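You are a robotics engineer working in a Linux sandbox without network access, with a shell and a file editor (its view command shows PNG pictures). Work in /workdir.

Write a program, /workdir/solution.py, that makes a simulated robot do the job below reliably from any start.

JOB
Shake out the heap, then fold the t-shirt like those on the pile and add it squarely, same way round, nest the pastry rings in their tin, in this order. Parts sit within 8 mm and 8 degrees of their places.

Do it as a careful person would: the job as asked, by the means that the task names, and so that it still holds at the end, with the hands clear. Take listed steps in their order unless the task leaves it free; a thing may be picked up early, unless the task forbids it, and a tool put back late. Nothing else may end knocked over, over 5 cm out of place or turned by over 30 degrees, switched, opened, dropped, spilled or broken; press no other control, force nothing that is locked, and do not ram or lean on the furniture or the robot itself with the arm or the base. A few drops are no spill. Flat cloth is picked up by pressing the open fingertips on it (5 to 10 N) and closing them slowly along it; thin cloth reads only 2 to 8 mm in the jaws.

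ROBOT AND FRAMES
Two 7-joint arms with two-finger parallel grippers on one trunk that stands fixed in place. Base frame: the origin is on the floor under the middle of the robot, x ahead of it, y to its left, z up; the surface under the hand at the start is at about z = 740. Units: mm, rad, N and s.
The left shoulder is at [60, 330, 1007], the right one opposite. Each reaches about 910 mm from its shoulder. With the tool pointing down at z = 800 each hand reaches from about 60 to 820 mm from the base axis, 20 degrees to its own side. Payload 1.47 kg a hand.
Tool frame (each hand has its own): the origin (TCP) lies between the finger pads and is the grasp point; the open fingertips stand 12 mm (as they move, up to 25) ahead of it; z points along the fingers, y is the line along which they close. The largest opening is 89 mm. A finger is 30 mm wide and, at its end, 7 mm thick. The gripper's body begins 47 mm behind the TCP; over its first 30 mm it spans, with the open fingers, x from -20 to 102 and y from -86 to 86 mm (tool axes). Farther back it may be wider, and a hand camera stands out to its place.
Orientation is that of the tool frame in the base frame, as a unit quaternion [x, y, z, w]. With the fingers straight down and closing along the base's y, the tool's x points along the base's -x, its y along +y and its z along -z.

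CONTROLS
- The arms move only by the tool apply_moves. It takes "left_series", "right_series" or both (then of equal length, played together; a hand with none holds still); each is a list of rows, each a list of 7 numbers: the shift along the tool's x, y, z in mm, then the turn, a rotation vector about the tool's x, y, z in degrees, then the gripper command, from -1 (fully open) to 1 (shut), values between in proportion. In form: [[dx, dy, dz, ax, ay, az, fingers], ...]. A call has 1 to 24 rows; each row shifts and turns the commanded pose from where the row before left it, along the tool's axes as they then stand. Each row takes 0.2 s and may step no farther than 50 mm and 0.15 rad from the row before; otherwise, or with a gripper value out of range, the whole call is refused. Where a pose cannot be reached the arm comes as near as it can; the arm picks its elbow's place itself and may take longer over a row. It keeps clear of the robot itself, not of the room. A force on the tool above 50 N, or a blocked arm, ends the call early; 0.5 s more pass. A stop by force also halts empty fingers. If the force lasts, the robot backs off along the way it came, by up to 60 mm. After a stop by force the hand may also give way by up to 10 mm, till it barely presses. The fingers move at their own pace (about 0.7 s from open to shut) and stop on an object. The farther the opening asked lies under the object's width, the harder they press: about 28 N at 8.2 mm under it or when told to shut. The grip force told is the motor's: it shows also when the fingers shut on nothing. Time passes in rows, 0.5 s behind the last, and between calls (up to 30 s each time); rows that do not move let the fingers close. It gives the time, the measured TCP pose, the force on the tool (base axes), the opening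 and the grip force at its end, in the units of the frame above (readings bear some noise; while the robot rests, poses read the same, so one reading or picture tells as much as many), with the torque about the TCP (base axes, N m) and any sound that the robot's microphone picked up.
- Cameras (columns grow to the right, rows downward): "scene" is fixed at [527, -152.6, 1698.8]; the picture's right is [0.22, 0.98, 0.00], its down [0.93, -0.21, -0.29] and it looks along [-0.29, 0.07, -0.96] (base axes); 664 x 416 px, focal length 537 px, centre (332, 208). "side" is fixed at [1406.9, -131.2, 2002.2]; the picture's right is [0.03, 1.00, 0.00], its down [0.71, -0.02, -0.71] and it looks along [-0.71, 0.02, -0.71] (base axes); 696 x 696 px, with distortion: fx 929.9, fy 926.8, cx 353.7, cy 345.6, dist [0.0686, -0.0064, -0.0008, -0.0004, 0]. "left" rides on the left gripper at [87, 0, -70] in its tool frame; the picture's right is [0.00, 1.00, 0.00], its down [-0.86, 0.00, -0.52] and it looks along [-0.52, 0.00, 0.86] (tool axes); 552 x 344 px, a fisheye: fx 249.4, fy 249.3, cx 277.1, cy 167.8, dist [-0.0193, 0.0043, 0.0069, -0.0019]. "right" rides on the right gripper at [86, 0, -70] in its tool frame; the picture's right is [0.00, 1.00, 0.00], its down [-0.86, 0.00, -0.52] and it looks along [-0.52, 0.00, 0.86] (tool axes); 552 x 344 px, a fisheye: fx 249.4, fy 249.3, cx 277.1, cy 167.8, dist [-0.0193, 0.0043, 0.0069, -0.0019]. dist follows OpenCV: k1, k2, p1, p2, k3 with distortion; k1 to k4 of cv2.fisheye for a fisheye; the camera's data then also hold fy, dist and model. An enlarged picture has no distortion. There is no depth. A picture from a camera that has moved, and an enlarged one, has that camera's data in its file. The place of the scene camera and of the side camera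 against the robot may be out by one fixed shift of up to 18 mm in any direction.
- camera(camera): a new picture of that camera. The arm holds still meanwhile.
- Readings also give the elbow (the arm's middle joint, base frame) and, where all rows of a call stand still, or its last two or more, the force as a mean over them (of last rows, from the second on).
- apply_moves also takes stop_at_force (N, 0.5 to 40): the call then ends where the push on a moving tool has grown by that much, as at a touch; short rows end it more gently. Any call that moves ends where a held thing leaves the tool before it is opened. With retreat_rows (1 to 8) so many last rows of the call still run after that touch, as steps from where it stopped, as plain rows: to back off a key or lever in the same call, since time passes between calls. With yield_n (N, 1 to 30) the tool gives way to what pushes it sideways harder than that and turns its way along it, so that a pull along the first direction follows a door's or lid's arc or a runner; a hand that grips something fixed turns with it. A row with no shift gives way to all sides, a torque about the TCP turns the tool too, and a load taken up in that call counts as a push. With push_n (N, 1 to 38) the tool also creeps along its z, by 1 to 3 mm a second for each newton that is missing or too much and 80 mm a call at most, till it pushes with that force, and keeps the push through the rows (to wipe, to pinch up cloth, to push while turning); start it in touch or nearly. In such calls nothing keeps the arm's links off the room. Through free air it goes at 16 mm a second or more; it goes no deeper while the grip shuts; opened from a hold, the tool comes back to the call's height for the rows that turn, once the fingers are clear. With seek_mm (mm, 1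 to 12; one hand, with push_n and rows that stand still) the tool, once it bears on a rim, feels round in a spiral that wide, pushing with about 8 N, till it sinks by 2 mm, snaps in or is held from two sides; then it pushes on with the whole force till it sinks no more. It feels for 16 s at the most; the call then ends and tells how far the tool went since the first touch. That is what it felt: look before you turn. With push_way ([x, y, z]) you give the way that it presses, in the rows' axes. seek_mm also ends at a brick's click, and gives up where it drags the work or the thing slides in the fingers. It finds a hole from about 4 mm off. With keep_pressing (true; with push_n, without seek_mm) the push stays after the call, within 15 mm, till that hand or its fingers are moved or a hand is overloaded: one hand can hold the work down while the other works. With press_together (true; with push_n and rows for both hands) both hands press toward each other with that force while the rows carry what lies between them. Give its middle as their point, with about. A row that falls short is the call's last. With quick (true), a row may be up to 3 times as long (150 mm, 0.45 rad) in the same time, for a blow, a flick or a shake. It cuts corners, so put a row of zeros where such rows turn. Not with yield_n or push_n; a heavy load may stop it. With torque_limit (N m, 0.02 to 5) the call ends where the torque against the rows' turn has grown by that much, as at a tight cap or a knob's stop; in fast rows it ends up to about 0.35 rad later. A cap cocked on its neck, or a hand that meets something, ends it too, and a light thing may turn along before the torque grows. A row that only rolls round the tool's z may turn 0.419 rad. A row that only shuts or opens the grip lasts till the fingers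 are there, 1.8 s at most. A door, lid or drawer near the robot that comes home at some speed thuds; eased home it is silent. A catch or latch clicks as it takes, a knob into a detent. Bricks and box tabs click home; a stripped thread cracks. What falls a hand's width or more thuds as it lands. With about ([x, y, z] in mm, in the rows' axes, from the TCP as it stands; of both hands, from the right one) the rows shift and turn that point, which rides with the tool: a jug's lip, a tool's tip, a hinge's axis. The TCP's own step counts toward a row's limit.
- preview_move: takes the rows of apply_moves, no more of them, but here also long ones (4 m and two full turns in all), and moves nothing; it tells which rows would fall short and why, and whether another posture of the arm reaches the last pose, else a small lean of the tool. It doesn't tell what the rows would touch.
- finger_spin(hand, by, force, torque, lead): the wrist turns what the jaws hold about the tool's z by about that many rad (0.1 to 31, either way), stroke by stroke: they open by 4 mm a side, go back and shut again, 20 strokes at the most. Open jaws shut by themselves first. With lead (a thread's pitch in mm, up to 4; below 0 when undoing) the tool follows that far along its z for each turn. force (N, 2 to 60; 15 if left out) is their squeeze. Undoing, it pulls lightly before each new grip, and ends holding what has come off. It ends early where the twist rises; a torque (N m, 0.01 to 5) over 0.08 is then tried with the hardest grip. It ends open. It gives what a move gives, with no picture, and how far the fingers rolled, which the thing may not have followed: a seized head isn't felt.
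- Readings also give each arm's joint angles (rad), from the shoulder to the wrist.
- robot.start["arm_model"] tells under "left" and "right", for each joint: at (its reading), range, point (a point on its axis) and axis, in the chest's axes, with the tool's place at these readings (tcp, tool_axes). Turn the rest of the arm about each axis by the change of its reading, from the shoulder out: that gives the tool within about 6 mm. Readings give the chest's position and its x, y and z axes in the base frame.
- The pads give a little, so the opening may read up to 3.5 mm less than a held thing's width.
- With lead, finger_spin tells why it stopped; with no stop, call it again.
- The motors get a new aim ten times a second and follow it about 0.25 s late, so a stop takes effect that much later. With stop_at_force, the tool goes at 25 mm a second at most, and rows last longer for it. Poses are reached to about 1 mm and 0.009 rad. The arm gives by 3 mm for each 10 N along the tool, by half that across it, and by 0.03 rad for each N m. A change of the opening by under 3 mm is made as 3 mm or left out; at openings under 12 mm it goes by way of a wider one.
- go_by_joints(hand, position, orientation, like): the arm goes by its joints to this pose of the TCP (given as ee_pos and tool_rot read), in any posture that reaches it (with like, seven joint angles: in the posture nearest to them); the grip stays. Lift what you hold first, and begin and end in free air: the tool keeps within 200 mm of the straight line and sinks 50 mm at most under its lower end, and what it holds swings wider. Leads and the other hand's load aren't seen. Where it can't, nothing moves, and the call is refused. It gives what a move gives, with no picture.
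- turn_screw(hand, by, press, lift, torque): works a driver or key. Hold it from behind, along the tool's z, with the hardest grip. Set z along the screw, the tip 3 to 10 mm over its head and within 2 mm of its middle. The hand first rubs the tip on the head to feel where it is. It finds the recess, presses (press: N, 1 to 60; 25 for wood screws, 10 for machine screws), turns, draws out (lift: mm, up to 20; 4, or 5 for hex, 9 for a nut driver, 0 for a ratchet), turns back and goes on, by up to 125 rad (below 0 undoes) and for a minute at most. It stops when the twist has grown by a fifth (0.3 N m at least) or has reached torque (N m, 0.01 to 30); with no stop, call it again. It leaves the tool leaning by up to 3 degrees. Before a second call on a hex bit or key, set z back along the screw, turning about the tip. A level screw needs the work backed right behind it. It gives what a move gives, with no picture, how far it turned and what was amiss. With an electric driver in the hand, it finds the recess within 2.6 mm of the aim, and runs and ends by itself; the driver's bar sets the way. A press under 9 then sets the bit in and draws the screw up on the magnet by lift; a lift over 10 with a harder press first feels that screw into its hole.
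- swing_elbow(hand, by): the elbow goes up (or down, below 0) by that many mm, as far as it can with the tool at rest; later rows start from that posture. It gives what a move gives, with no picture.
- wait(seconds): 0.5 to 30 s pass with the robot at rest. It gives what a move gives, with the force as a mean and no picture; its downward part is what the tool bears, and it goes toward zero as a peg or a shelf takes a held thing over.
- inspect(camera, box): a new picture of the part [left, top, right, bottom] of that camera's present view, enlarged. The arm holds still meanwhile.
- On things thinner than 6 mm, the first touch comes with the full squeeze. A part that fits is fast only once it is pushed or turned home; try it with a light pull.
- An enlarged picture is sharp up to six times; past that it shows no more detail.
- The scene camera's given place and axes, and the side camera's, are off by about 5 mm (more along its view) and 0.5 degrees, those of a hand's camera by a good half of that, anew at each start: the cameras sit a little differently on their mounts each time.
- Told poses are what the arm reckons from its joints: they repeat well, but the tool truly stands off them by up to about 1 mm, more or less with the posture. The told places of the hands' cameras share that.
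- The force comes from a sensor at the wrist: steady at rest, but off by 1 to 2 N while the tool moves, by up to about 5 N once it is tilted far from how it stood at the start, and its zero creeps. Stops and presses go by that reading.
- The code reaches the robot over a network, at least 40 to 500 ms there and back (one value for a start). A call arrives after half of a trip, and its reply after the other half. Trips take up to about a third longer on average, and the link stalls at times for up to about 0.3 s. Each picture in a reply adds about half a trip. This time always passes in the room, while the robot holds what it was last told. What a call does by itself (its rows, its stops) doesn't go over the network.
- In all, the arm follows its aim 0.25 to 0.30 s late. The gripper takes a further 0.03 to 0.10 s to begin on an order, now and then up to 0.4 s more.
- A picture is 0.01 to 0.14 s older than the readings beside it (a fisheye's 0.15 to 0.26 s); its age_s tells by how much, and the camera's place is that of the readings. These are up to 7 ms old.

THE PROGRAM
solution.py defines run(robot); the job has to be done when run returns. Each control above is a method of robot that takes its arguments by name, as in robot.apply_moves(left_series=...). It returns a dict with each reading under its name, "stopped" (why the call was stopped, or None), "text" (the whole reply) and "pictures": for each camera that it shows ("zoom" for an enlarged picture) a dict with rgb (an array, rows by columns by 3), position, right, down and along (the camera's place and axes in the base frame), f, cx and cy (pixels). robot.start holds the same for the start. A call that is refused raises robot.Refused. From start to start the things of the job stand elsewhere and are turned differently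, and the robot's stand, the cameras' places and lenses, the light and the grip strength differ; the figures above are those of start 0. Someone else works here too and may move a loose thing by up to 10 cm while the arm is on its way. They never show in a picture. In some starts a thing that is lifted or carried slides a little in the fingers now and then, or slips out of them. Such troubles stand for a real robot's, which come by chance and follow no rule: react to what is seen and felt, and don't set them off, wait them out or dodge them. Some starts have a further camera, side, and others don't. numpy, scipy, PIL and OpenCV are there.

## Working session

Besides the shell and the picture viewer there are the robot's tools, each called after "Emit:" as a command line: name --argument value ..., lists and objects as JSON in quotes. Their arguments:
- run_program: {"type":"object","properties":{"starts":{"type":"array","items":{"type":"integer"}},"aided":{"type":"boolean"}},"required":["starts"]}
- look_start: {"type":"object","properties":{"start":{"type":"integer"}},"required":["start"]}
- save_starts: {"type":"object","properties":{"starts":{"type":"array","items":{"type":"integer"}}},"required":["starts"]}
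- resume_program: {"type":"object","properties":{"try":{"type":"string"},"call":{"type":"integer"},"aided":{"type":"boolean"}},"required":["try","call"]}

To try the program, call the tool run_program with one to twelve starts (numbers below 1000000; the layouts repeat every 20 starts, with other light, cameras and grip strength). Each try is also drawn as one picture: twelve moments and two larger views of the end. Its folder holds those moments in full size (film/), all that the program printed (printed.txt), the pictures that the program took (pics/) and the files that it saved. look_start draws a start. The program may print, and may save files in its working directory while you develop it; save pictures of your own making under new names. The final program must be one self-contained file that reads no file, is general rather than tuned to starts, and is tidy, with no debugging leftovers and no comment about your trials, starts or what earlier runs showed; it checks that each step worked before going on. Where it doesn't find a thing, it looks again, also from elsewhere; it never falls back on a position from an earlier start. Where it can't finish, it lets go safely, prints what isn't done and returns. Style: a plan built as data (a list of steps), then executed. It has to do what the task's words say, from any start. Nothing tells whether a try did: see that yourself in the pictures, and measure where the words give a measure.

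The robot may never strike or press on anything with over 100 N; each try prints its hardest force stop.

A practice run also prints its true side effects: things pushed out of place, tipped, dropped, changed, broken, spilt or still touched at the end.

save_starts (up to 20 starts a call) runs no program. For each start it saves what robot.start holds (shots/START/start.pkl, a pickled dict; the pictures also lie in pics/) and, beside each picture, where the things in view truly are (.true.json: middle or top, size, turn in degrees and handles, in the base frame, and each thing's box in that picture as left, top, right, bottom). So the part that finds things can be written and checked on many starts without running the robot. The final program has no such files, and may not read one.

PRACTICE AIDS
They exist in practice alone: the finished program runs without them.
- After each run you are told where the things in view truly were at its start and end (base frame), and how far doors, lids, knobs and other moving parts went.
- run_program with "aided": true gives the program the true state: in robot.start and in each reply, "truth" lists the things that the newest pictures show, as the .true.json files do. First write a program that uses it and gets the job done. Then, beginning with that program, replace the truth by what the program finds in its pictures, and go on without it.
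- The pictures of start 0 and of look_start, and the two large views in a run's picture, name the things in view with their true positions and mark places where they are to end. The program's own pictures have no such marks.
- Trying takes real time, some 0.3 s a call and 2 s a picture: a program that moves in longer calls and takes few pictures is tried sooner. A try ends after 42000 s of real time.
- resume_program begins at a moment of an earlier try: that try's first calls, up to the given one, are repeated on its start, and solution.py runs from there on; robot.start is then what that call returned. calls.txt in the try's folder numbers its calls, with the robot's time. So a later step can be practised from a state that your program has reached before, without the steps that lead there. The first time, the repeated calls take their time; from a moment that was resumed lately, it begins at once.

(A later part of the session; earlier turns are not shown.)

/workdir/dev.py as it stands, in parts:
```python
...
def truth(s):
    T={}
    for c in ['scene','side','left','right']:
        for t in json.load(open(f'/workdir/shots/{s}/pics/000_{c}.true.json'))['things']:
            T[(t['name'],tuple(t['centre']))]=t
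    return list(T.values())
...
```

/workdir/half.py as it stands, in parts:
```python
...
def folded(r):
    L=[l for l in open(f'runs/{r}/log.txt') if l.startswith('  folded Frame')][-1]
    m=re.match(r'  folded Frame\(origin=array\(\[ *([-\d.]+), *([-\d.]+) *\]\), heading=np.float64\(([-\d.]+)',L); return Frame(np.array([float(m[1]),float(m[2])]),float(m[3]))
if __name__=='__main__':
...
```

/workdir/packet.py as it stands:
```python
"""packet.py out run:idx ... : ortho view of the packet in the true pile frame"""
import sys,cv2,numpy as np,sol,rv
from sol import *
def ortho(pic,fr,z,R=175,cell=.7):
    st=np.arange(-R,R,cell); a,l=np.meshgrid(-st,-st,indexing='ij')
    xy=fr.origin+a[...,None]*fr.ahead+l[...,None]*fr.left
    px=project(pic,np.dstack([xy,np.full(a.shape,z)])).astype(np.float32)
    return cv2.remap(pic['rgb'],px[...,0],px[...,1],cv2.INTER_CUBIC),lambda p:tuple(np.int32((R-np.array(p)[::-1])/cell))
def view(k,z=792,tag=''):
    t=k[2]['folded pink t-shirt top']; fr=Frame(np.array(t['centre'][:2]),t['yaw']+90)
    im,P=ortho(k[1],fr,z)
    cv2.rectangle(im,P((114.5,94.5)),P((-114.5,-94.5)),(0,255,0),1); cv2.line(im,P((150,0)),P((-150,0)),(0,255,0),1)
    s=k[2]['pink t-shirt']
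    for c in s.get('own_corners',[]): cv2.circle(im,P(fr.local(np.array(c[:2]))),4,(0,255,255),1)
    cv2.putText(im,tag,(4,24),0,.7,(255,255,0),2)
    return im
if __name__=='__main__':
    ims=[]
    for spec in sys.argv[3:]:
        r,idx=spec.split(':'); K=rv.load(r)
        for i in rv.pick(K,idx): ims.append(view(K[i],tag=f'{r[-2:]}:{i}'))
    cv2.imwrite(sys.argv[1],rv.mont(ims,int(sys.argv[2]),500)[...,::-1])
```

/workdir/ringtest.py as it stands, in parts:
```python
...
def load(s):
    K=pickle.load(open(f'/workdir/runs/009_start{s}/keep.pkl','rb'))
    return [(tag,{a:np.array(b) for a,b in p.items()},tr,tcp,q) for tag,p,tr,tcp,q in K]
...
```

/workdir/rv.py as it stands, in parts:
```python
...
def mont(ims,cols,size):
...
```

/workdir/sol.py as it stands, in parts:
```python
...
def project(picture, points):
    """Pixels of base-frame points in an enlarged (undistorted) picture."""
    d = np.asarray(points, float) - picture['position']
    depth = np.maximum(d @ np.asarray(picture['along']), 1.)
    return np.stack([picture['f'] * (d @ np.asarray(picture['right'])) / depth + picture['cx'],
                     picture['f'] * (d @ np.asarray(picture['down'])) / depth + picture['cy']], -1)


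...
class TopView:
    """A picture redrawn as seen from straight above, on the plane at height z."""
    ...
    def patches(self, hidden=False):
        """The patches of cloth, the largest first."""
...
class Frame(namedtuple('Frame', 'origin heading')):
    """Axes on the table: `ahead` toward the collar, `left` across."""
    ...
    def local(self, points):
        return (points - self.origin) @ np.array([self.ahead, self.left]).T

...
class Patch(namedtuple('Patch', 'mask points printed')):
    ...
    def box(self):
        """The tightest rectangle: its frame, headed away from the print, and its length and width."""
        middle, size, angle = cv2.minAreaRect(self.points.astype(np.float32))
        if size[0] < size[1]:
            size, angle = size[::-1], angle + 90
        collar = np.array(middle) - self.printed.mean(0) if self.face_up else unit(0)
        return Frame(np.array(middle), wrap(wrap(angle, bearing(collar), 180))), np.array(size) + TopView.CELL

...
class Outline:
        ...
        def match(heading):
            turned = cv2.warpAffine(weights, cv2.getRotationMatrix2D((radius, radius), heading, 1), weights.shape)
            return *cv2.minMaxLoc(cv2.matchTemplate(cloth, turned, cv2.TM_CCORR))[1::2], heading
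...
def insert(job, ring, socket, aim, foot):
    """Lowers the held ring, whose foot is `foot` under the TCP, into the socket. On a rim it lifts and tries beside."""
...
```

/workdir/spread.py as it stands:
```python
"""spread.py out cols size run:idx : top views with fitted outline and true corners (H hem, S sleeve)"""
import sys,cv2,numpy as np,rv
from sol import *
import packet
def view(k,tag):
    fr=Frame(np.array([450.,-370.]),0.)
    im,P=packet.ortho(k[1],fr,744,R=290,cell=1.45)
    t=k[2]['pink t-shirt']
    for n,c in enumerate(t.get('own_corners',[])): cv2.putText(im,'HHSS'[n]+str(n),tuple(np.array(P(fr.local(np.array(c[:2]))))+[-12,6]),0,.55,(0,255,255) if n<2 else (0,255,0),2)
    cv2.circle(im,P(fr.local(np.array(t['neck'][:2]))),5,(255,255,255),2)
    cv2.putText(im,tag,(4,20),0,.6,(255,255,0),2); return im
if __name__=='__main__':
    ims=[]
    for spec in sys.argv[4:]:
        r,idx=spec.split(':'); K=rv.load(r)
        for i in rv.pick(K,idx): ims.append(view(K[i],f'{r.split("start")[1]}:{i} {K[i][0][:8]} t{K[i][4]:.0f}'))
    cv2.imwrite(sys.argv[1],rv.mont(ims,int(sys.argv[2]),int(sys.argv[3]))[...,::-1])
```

View /tmp/a.png

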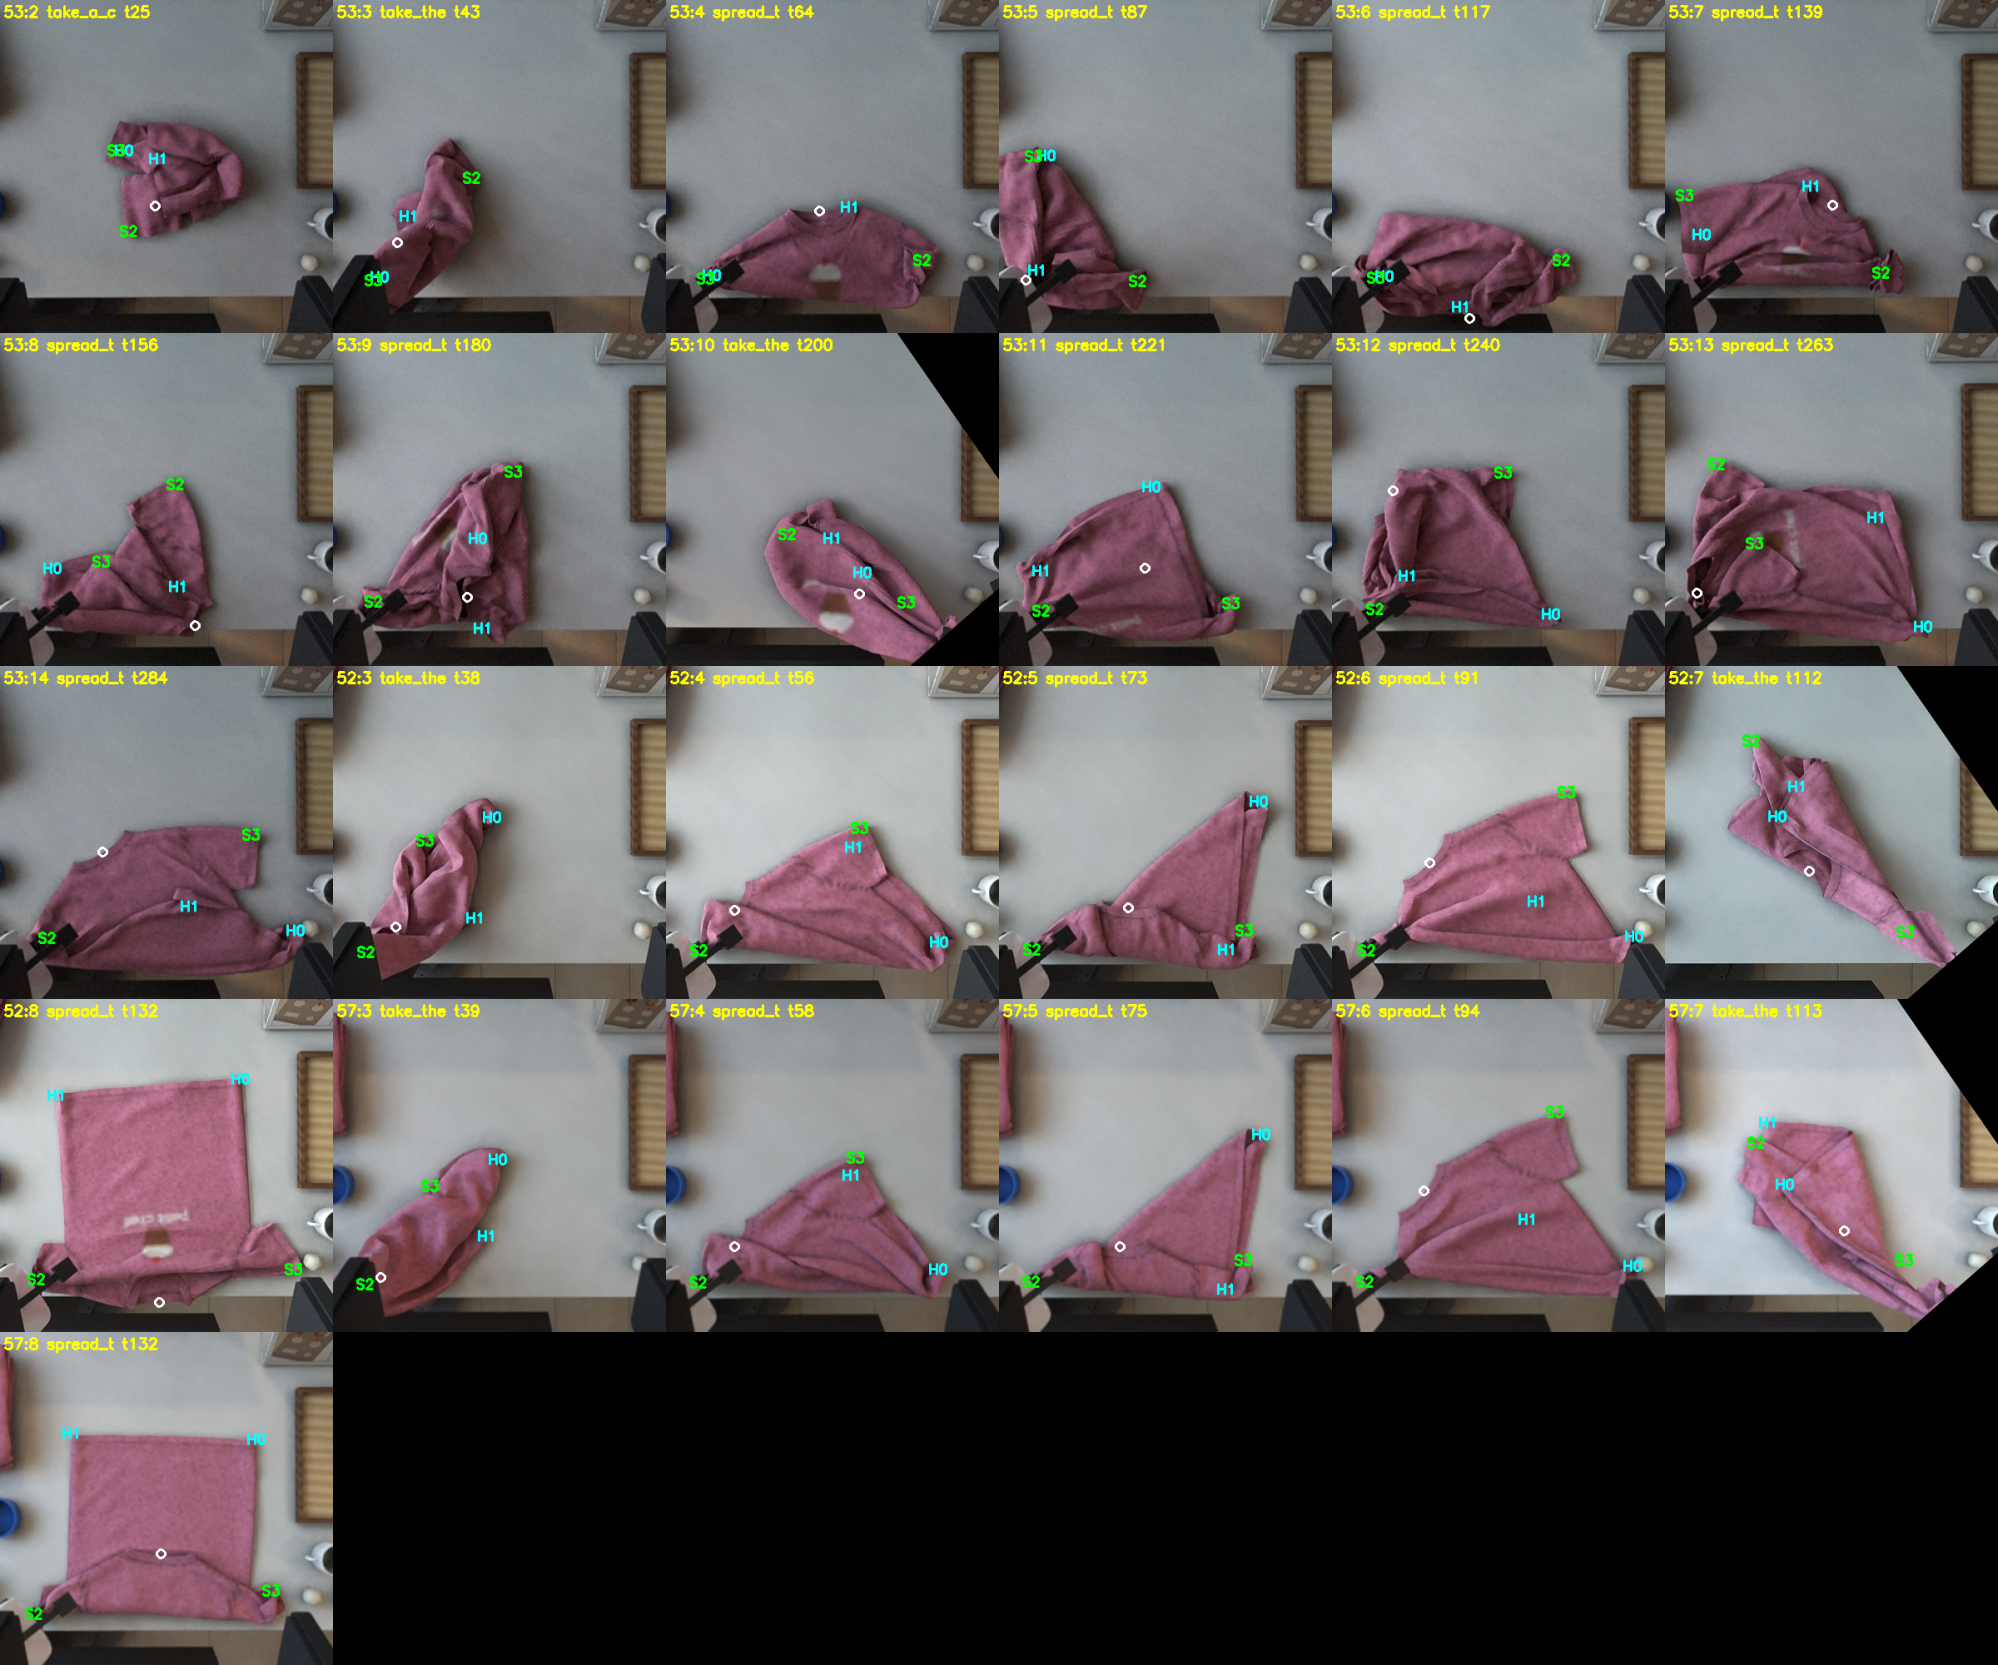

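```bash
cd /workdir; python3 spread.py /tmp/a.png 6 333 017_start54:2-11 017_start55:3-8 017_start58:3-6 017_start56:3-18;  grep -E "STEP|FIT|STOP|text" runs/017_start56/log.txt | cut -c1-190 | sed 's/np.float64//g'
```

```text
STEP survey call 0 t 0
STEP shake_heap call 4 t 8.6
STEP take_a_corner call 8 t 20.0
STEP take_the_far_corner call 13 t 30.7
STEP spread_till_the_hem_shows call 19 t 45.6
   FIT [386.3, -501.9] 129.7 area 71528.0 print True {'hem': [1, 1], 'side': [0, 1], 'sleeve': [0, 0], 'shoulder': [0, 0]}
   FIT [373.7, -491.7] 89.6 area 58788.0 print False {'hem': [1, 0], 'side': [1, 0], 'sleeve': [0, 0], 'shoulder': [0, 0]}
   FIT [-11.4, -284.3] -6.8 area 42536.0 print False {'hem': [0, 0], 'side': [0, 0], 'sleeve': [0, 1], 'shoulder': [0, 1]}
   FIT [406.2, -154.7] -101.5 area 83560.0 print True {'hem': [1, 1], 'side': [1, 1], 'sleeve': [0, 0], 'shoulder': [0, 0]}
   FIT [167.9, -526.5] 59.8 area 76188.0 print True {'hem': [0, 0], 'side': [0, 0], 'sleeve': [0, 1], 'shoulder': [1, 1]}
   FIT [539.0, -330.1] 177.3 area 103016.0 print False {'hem': [1, 1], 'side': [1, 1], 'sleeve': [0, 0], 'shoulder': [0, 0]}
STEP lay_flat call 56 t 157.0
   FIT [213.1, -337.4] 7.1 area 138144.0 print True {'hem': [1, 1], 'side': [1, 1], 'sleeve': [0, 1], 'shoulder': [1, 1]}
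STEP fold_first_side call 62 t 175.9
     text: left hand out of reach, approached as far as the arm can: row 1 (row 1: the arm would meet the other arm; short by 16.0 mm and 0.0 rad) | left joints allow a turn about the tool's
  STOPPED a pose is out of reach
STEP take_a_corner call 64 t 180.2
STEP take_the_far_corner call 69 t 191.2
STEP spread_till_the_hem_shows call 75 t 207.0
   FIT [129.5, -183.0] -48.7 area 79908.0 print False {'hem': [0, 0], 'side': [0, 0], 'sleeve': [1, 0], 'shoulder': [1, 1]}
   FIT [500.7, -415.7] 170.7 area 97700.0 print False {'hem': [1, 1], 'side': [1, 1], 'sleeve': [0, 0], 'shoulder': [0, 0]}
STEP lay_flat call 87 t 245.4
     text: right hand out of reach, approached as far as the arm can: row 14 (row 14: the arm would meet the robot's body; short by 15.0 mm and 0.0 rad) | left joints allow a turn about the 
   FIT [215.3, -330.1] 3.0 area 136904.0 print True {'hem': [1, 1], 'side': [1, 1], 'sleeve': [0, 0], 'shoulder': [1, 1]}
STEP fold_first_side call 93 t 266.4
   FIT [448.3, -555.8] 121.3 area 102352.0 print False {'hem': [0, 1], 'side': [0, 0], 'sleeve': [0, 0], 'shoulder': [0, 1]}
  STOPPED the first fold does not lie right
STEP take_a_corner call 100 t 288.5
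STEP take_the_far_corner call 105 t 300.8
```

View /tmp/a.png

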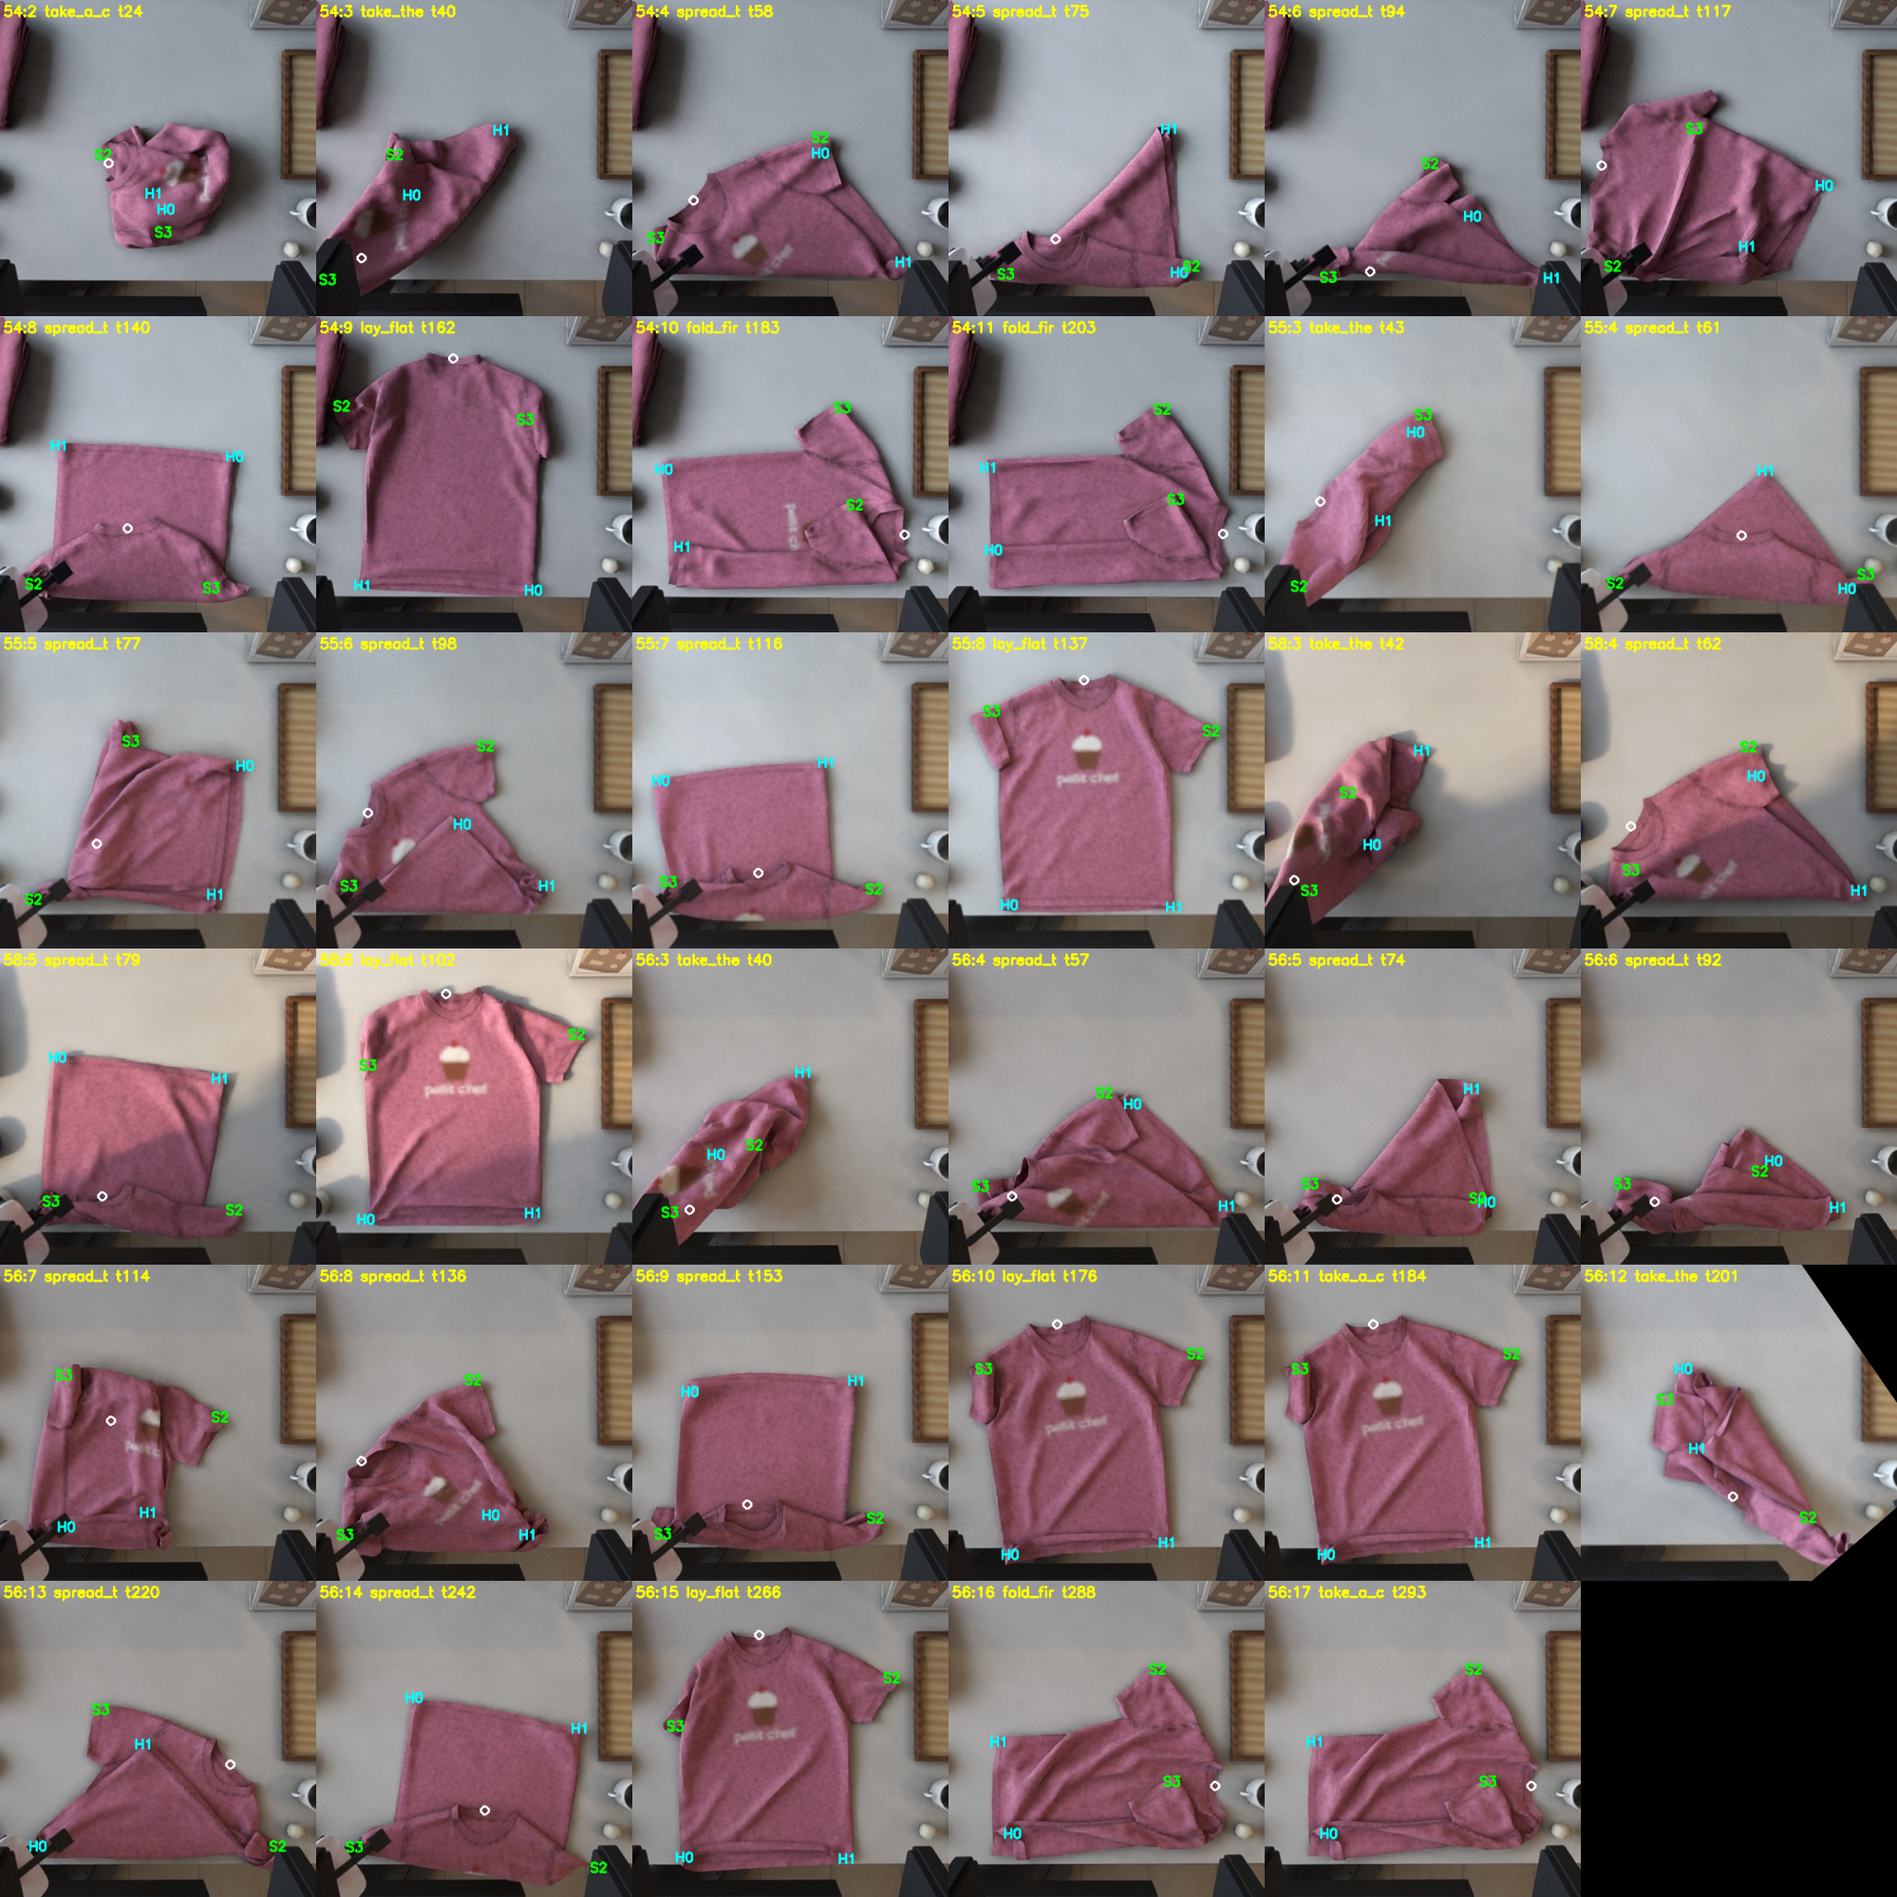

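```bash
cd /workdir; cat > /tmp/p.py <<'E'
import re,json,numpy as np,glob
rows=[]
for f in sorted(glob.glob('/workdir/runs/01[27]_start*/log.txt')):
    L=open(f).read().split('\n'); step='';truth=None;cur=None;pend={}
    for n,l in enumerate(L):
        if l.startswith('STEP'): step=l.split()[1]
        if l.startswith('     truth'): truth=json.loads(l[11:])
        if l.startswith('#'): cur=l
        m=re.match(r'     (left|right) (\d+) \[(.*?)\] F .* open ([-\d.]+)',l)
        if m and step in('take_a_corner','take_the_far_corner','spread_till_the_hem_shows','lay_flat'):
            h=m[1];p=np.array(eval(m[3]));o=float(m[4])
            if 'push_n' in cur:
                d=np.linalg.norm(np.array(truth['own_corners'])[:,:2]-p[:2],axis=1); k=np.argsort(d)
                pend[h]=[f.split('start')[1][:2],step[:10],h[0],o,'HHSS'[k[0]],int(d[k[0]]),'HHSS'[k[1]],int(d[k[1]])]
            elif h in pend and p[2]>900: rows.append(pend.pop(h)+[o])
rows.sort(key=lambda r:r[7])
print('; '.join('%s%s %s%d %s%d %.1f>%.1f'%(r[0],r[2],r[4],r[5],r[6],r[7],r[3],r[8]) for r in rows if r[7]<70))
print('single',[(r[4],r[8]) for r in rows if r[7]>=70 and r[1]!='lay_flat'])
print('flat',[r[8] for r in rows if r[1]=='lay_flat'])
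E
python3 /tmp/p.py | sed "s/[(')]//g"; sed -n '/STEP fold_first_side call 62/,/STEP take_a_corner call 64/p;/STEP lay_flat call 87/,/STEP take_a_corner call 100/p' runs/017_start56/log.txt | grep -v truth | cut -c1-230
```

```text
53l S5 H11 4.5>3.9; 23l H15 S16 6.1>4.8; 57r S15 H16 4.8>4.0; 54r H14 S18 4.5>4.5; 24l S11 H19 4.7>4.3; 25r S17 H20 4.8>4.8; 55r S12 H22 6.3>6.3; 52r S11 H23 5.1>4.0; 26l H7 H25 4.4>2.1; 22r S25 H27 4.0>3.6; 53l S7 H28 6.4>5.3; 24l H25 S35 1.6>1.6; 58r S19 H36 4.1>3.5; 56r S21 H39 4.8>4.4; 57l S10 H47 6.1>5.7; 27r H42 H55 5.9>4.3; 27r S10 H55 5.9>4.3; 56l H13 S59 3.7>3.2; 56l S61 H66 4.8>2.8
single [S, 4.8, S, 0.0, S, 4.5, H, 3.9, S, 4.3, S, 5.7, S, 3.8, S, 3.9, S, 4.8, S, 4.1, S, 4.8, S, 3.7, S, 5.1, S, 5.1, H, 3.1, S, 4.4, S, 4.9, S, 3.1, S, 4.4, S, 4.0, H, 4.5, S, 3.8, S, 4.4, S, 5.3, S, 4.0, H, 6.7, S, 6.7, S, 5.2, H, 6.9, S, 6.4, H, 6.5, S, 3.6, S, 5.3, H, 4.4, H, 2.9, H, 2.8, S, 4.3, S, 4.4, H, 4.5, H, 6.4, S, 5.9, S, 4.4, S, 3.9, S, 5.6, S, 4.5, H, 3.9, S, 6.4, S, 2.1, S, 4.5, S, 4.0, H, 2.4, S, 4.4, S, 2.4, S, 4.7, H, 6.4, H, 4.5, H, 4.1, S, 4.4, S, 4.3, H, 4.8, H, 3.1, H, 3.1, H, 4.0, H, 3.9, H, 3.7, H, 3.2, H, 3.7, S, 4.4, H, 5.3, S, 4.4, S, 4.9, S, 4.3, H, 3.5, S, 4.7, S, 4.4, H, 5.1, H, 2.4, H, 2.0, S, 3.9, H, 4.8, S, 6.4, S, 7.1, S, 5.5, S, 4.4]
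flat [3.8, 2.9, 2.4, 3.5, 3.2, 3.1, 2.3, 3.2, 3.9, 3.2, 4.1, 3.5, 4.0, 3.2, 2.8, 2.8, 3.6, 4.4, 3.7, 3.6, 3.5, 3.2, 2.7, 3.2, 2.7, 3.2]
STEP fold_first_side call 62 t 175.9
#63 apply_moves 7s t=178.4 {'quick': True} 
     left 4 [224.5, -149.0, 849.1] F [-0.1, -0.6, 0.1] open 32.4 q [0.9, 0.3, 0.3, 2.1, -0.1, 0.8, 1.5]
     right 4 [570.8, -185.9, 900.1] F [0.3, 0.3, -0.1] open 88.8 q [-0.6, 0.4, 1.0, 1.9, -0.4, 1.0, 0.4]
#64 apply_moves 7s t=180.2 {'quick': True} 
     left 3 [224.9, -243.3, 822.5] F [0.1, -0.3, 0.1] open 36.3 q [1.1, 0.6, 0.2, 1.7, -0.2, 0.9, 1.6]
     right 3 [569.3, -185.5, 817.2] F [0.2, 0.1, -0.1] open 36.3 q [-0.3, 0.5, 0.7, 2.0, -0.4, 0.8, 0.3]
     text: left hand out of reach, approached as far as the arm can: row 1 (row 1: the arm would meet the other arm; short by 16.0 mm and 0.0 rad) | left joints allow a turn about the tool's z of: [5.061, -1.571] | right joints al
  STOPPED a pose is out of reach
  folded None pile Frame(origin=array([613.84906006,  38.47168732]), heading=10.61965560913086) span 361.4
STEP take_a_corner call 64 t 180.2
STEP lay_flat call 87 t 245.4
#88 apply_moves 45s t=248.8 {'quick': True} 
     left 7 [510.7, -271.1, 774.3] F [0.2, 0.2, -0.1] open 32.0 q [0.7, 1.2, 0.3, 0.9, -0.0, 0.9, -0.9]
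     right 7 [457.8, -543.2, 771.9] F [0.3, 0.1, -0.4] open 32.0 q [-2.7, -0.5, 2.2, 2.3, 0.7, 0.7, 0.7]
#89 apply_moves 103s t=252.4 {'push_n': 8} 
     left 14 [507.9, -278.9, 770.3] F [-1.3, 1.8, 8.6] open 3.7 q [0.8, 1.2, 0.3, 0.8, -0.0, 0.9, -0.9]
     right 14 [458.9, -547.3, 767.1] F [-1.1, 2.2, 8.7] open 3.7 q [-2.7, -0.5, 2.2, 2.3, 0.7, 0.7, 0.7]
#90 apply_moves 135s t=257.4 {'quick': True} 
     left 17 [720.5, -194.7, 1177.7] F [1.1, 1.2, 0.1] open 3.7 q [0.6, 0.9, 0.2, 0.6, -0.2, 0.7, -0.8]
     right 17 [717.4, -476.8, 1181.6] F [0.4, 0.6, -0.3] open 3.2 q [-2.8, -0.7, 2.0, 0.9, 0.8, 1.5, 1.1]
#91 apply_moves 76s t=260.9 {} 
     left 14 [262.4, -186.6, 772.9] F [0.5, -1.7, 2.3] open 3.7 q [1.0, 0.6, 0.3, 1.9, -0.2, 0.7, -0.2]
     right 14 [273.7, -474.9, 779.2] F [0.5, 1.8, 0.0] open 3.2 q [-1.4, -0.5, 1.0, 2.9, 0.8, 0.6, 0.4]
     text: right hand out of reach, approached as far as the arm can: row 14 (row 14: the arm would meet the robot's body; short by 15.0 mm and 0.0 rad) | left joints allow a turn about the tool's z of: [3.316, -4.014] | right joi
#92 apply_moves 82s t=266.4 {'quick': True} 
     left 15 [331.8, 19.3, 1046.0] F [0.0, -0.1, 0.2] open 32.4 q [0.6, -0.2, 0.2, 2.0, 0.1, 1.3, -0.2]
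     right 15 [397.3, -349.4, 1201.4] F [0.4, 0.3, 0.0] open 88.8 q [-0.7, -0.8, 0.3, 2.1, 0.4, 1.5, -0.4]
#93 inspect 2s t=266.4 {'camera': 'right', 'box': [147, 3, 407, 263]} 
   KEEP 15 lay_flat
   FIT [215.3, -330.1] 3.0 area 136904.0 print True {'hem': [1, 1], 'side': [1, 1], 'sleeve': [0, 0], 'shoulder': [1, 1]}
  folded None pile Frame(origin=array([613.84906006,  38.47168732]), heading=10.61965560913086) span 414.6
STEP fold_first_side call 93 t 266.4
#94 apply_moves 7s t=269.4 {'quick': True} 
     left 4 [229.0, -138.1, 850.9] F [0.0, -0.2, -0.1] open 32.4 q [0.8, 0.3, 0.4, 2.1, -0.2, 0.8, 1.4]
     right 4 [580.1, -215.6, 900.1] F [0.3, 0.1, 0.0] open 88.8 q [-0.6, 0.4, 1.0, 1.9, -0.4, 1.0, 0.4]
#95 apply_moves 12s t=271.2 {'quick': True} 
     left 3 [227.1, -249.2, 771.7] F [-0.2, 0.0, 0.0] open 36.3 q [1.1, 0.7, 0.2, 1.6, -0.2, 0.8, 1.5]
     right 3 [581.4, -216.3, 772.1] F [0.3, 0.1, 0.1] open 35.6 q [-0.5, 0.7, 0.7, 1.9, -0.6, 0.8, 0.5]
#96 apply_moves 74s t=274.5 {'push_n': 8} 
     left 13 [230.0, -250.4, 767.0] F [0.1, -1.3, 7.5] open 2.3 q [1.1, 0.7, 0.2, 1.7, -0.2, 0.8, 1.5]
     right 13 [585.0, -216.5, 768.6] F [-0.5, -0.7, 7.6] open 6.4 q [-0.5, 0.7, 0.7, 1.9, -0.6, 0.8, 0.5]
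#97 apply_moves 149s t=280.1 {'quick': True} 
     left 20 [620.6, -179.2, 1086.2] F [0.3, 0.2, 0.2] open 2.3 q [0.6, 0.7, 0.3, 0.8, -0.3, 1.1, -0.7]
     right 20 [620.2, -544.6, 1088.5] F [0.2, 0.3, -0.4] open 3.7 q [-0.7, 0.6, 0.6, 1.0, -0.3, 1.7, 1.4]
#98 apply_moves 75s t=283.8 {} 
     left 11 [252.1, -174.4, 774.0] F [-0.2, -0.2, 0.3] open 2.3 q [0.8, 0.5, 0.4, 1.9, -0.3, 0.7, -0.2]
     right 11 [265.6, -534.2, 772.8] F [0.3, -0.1, 1.3] open 3.7 q [-1.2, -0.2, 0.4, 2.9, 0.2, 0.4, 0.7]
#99 apply_moves 43s t=288.5 {'quick': True} 
     left 14 [329.4, 19.9, 1049.6] F [0.2, -0.2, 0.2] open 32.0 q [0.5, -0.2, 0.3, 2.0, 0.1, 1.3, -0.2]
     right 14 [363.6, -361.0, 1162.2] F [0.3, 0.3, 0.0] open 88.8 q [-0.5, -0.9, 0.2, 2.3, 0.3, 1.4, -0.4]
#100 inspect 2s t=288.5 {'camera': 'right', 'box': [147, 3, 407, 263]} 
   KEEP 16 fold_first_side
   FIT [448.3, -555.8] 121.3 area 102352.0 print False {'hem': [0, 1], 'side': [0, 0], 'sleeve': [0, 0], 'shoulder': [0, 1]}
  STOPPED the first fold does not lie right
  folded None pile Frame(origin=array([613.84906006,  38.47168732]), heading=10.61965560913086) span 414.6
STEP take_a_corner call 100 t 288.5
```

```bash
cd /workdir; cat > /tmp/m.py <<'E'
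import sys; sys.path.insert(0,'/workdir')
import numpy as np,rv,half
from sol import *
np.set_printoptions(precision=0,suppress=True,linewidth=200)
for s,a,b,c in((52,14,15,26),(54,16,17,28),(55,14,15,26),(57,16,17,28),(58,12,13,24)):
    K=rv.load(f'017_start{s}'); t=K[c][2]['folded pink t-shirt top']; fr=Frame(np.array(t['centre'][:2]),t['yaw']+90)
    p=TopView(K[b][1],772).patches()[0]; f,size=p.box()
    L=fr.local(p.points)
    print(s,'pile seen',size,fr.local(f.origin),round(f.heading-fr.heading,1),L.min(0),L.max(0))
    sh=K[c][2]['pink t-shirt']; print('   true corners',fr.local(np.array(sh['corners'])[:,:2]).round().tolist(),'z',[c[2] for c in sh['corners']],'top',sh['top_z'],'neck',fr.local(np.array(sh['neck'][:2])),'mid',fr.local(np.array(sh['centre'][:2])))
    p=TopView(K[c][1],788).patches()[0]; L=fr.local(p.points); print('   packet seen',L.min(0),L.max(0))
    f=half.folded(f'017_start{s}'); sh=K[a][2]['pink t-shirt']; print('   on table corners',f.local(np.array(sh['corners'])[:,:2]).round().tolist(),'top',sh['top_z'],'neck',f.local(np.array(sh['neck'][:2])),'mid',f.local(np.array(sh['centre'][:2])))
E
python3 /tmp/m.py; for f in runs/01[27]_start*/log.txt; do echo -n "$(echo $f | cut -c15-16): "; sed -n '/STEP fold_first_side/,/STEP fold_second/p' $f | awk '/push_n/{p=2;next} p>0&&/^     (left|right)/{for(i=1;i<=NF;i++) if($i=="open") printf "%s%s ", substr($1,1,1),$(i+1); p--; next} /^#/{p=0} /FIT/{s=$0; gsub(/[^01]/,"",s); printf "[%s] ", substr(s,length(s)-7)} /STEP/{printf "|"}'; echo; done
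```

```text
52 pile seen [219. 181.] [-3.  1.] 0.9 [-112.  -88.] [105.  92.]
   true corners [[83.0, -84.0], [90.0, 95.0], [-127.0, 84.0], [-111.0, -82.0]] z [798.0, 785.0, 792.0, 796.0] top 815.0 neck [90. 39.] mid [-23.   4.]
   packet seen [-133.  -96.] [105. 103.]
   on table corners [[232.0, -102.0], [212.0, 88.0], [27.0, 70.0], [59.0, -107.0]] top 783.0 neck [239. -13.] mid [129. -10.]
54 pile seen [223. 185.] [-5.  1.] 0.4 [-115.  -90.] [106.  93.]
   true corners [[79.0, -84.0], [84.0, 109.0], [-134.0, 88.0], [-116.0, -89.0]] z [790.0, 776.0, 794.0, 798.0] top 818.0 neck [90. 53.] mid [-31.   7.]
   packet seen [-146.  -94.] [104. 110.]
   on table corners [[244.0, -100.0], [226.0, 89.0], [32.0, 86.0], [48.0, -107.0]] top 787.0 neck [253. -22.] mid [132.  -6.]
55 pile seen [218. 184.] [-1.  5.] 0.0 [-109.  -86.] [107.  96.]
   true corners [[-111.0, -91.0], [101.0, -74.0], [64.0, 116.0], [-119.0, 86.0]] z [788.0, 788.0, 776.0, 799.0] top 817.0 neck [94. 25.] mid [-19.   6.]
   packet seen [-127.  -90.] [115. 114.]
   on table corners [[218.0, -119.0], [225.0, 75.0], [26.0, 71.0], [41.0, -104.0]] top 783.0 neck [234. -22.] mid [125. -15.]
57 pile seen [218. 182.] [-1.  0.] 0.8 [-109.  -89.] [107.  91.]
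   true corners [[-115.0, -95.0], [96.0, -67.0], [76.0, 104.0], [-126.0, 78.0]] z [792.0, 790.0, 774.0, 796.0] top 823.0 neck [95. 28.] mid [-27.   1.]
   packet seen [-130.  -97.] [113. 102.]
   on table corners [[236.0, -98.0], [237.0, 83.0], [40.0, 90.0], [51.0, -92.0]] top 792.0 neck [249. -13.] mid [133.   2.]
58 pile seen [218. 182.] [-6. -1.] -0.6 [-115.  -91.] [103.  88.]
   true corners [[-120.0, -92.0], [90.0, -71.0], [61.0, 106.0], [-127.0, 65.0]] z [792.0, 790.0, 792.0, 796.0] top 821.0 neck [82. 27.] mid [-24.  -2.]
   packet seen [-134.  -96.] [ 98. 103.]
   on table corners [[202.0, -109.0], [205.0, 69.0], [8.0, 74.0], [24.0, -98.0]] top 790.0 neck [210. -25.] mid [108.  -8.]
21: |l3.9 r6.9 [00101000] l2.3 r5.5 [10101011] l5.5 r6.4 [10100011] |
22: |l6.8 r6.0 [10101011] l2.9 r3.6 [10101011] |
23: |l2.7 r6.8 [10001010] l6.5 r4.1 [10101011] l5.4 r5.4 [10101011] |
24: 
25: |l6.0 r6.8 
26: |l3.6 r6.5 [10100011] l3.1 r6.0 [10101011] l6.5 r7.3 [10101011] |
27: |l3.5 r4.1 [10101011] |
52: |l6.1 r4.0 [10100011] l6.1 r6.7 [10101011] |
53: 
54: |l6.7 r3.8 [10100011] l3.5 r6.1 [10101011] |
55: |l6.6 r7.3 [10100011] |
56: ||r4.4 |l3.7 |[00001011] l4.4 r6.0 [11110000] |l3.7 r3.7 [11110011] |l2.3 r6.4 [01000001] |l4.4 |
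57: |l3.6 r5.2 [10101011] l5.7 r5.7 [10101011] |
58: |l2.9 r6.7 [10100011] |
59: 
60: 
61: 
```

```bash
cd /workdir; ls runs/017_start55/ runs/017_start55/film | head -40; python3 -c "
import cv2,glob,numpy as np,json
print(cv2.imread('runs/017_start55/film.png').shape)
for f in sorted(glob.glob('runs/017_start55/film/*.png'))[-3:]: print(f,cv2.imread(f).shape)
"; cat > /tmp/o.py <<'E'
import sys; sys.path.insert(0,'/workdir')
import numpy as np,rv,cv2
ims=[]
for s in (52,54,55,57,58):
    K=rv.load(f'017_start{s}'); k=[k for k in K if k[0]=='find_rings'][0]
    from sol import project
    t=k[2]['folded pink t-shirt top']; u=project(k[1],np.array(t['centre'])).astype(int); im=cv2.copyMakeBorder(k[1]['rgb'],200,200,200,200,0)
    ims.append(im[u[1]+200-120:u[1]+200+150,u[0]+200-135:u[0]+200+135])
cv2.imwrite('/tmp/b.png',rv.mont(ims,5,400)[...,::-1])
E
python3 /tmp/o.py
```

```text
runs/017_start55/:
calls.txt
film
film.png
keep.pkl
log.txt
pics
printed.txt
solution.py

runs/017_start55/film:
00_0s.png
01_22s.png
02_40s.png
03_67s.png
04_87s.png
05_108s.png
06_130s.png
07_157s.png
08_190s.png
09_242s.png
10_286s.png
11_333s.png
(1000, 1280, 3)
runs/017_start55/film/09_242s.png (400, 640, 3)
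runs/017_start55/film/10_286s.png (400, 640, 3)
runs/017_start55/film/11_333s.png (400, 640, 3)
```

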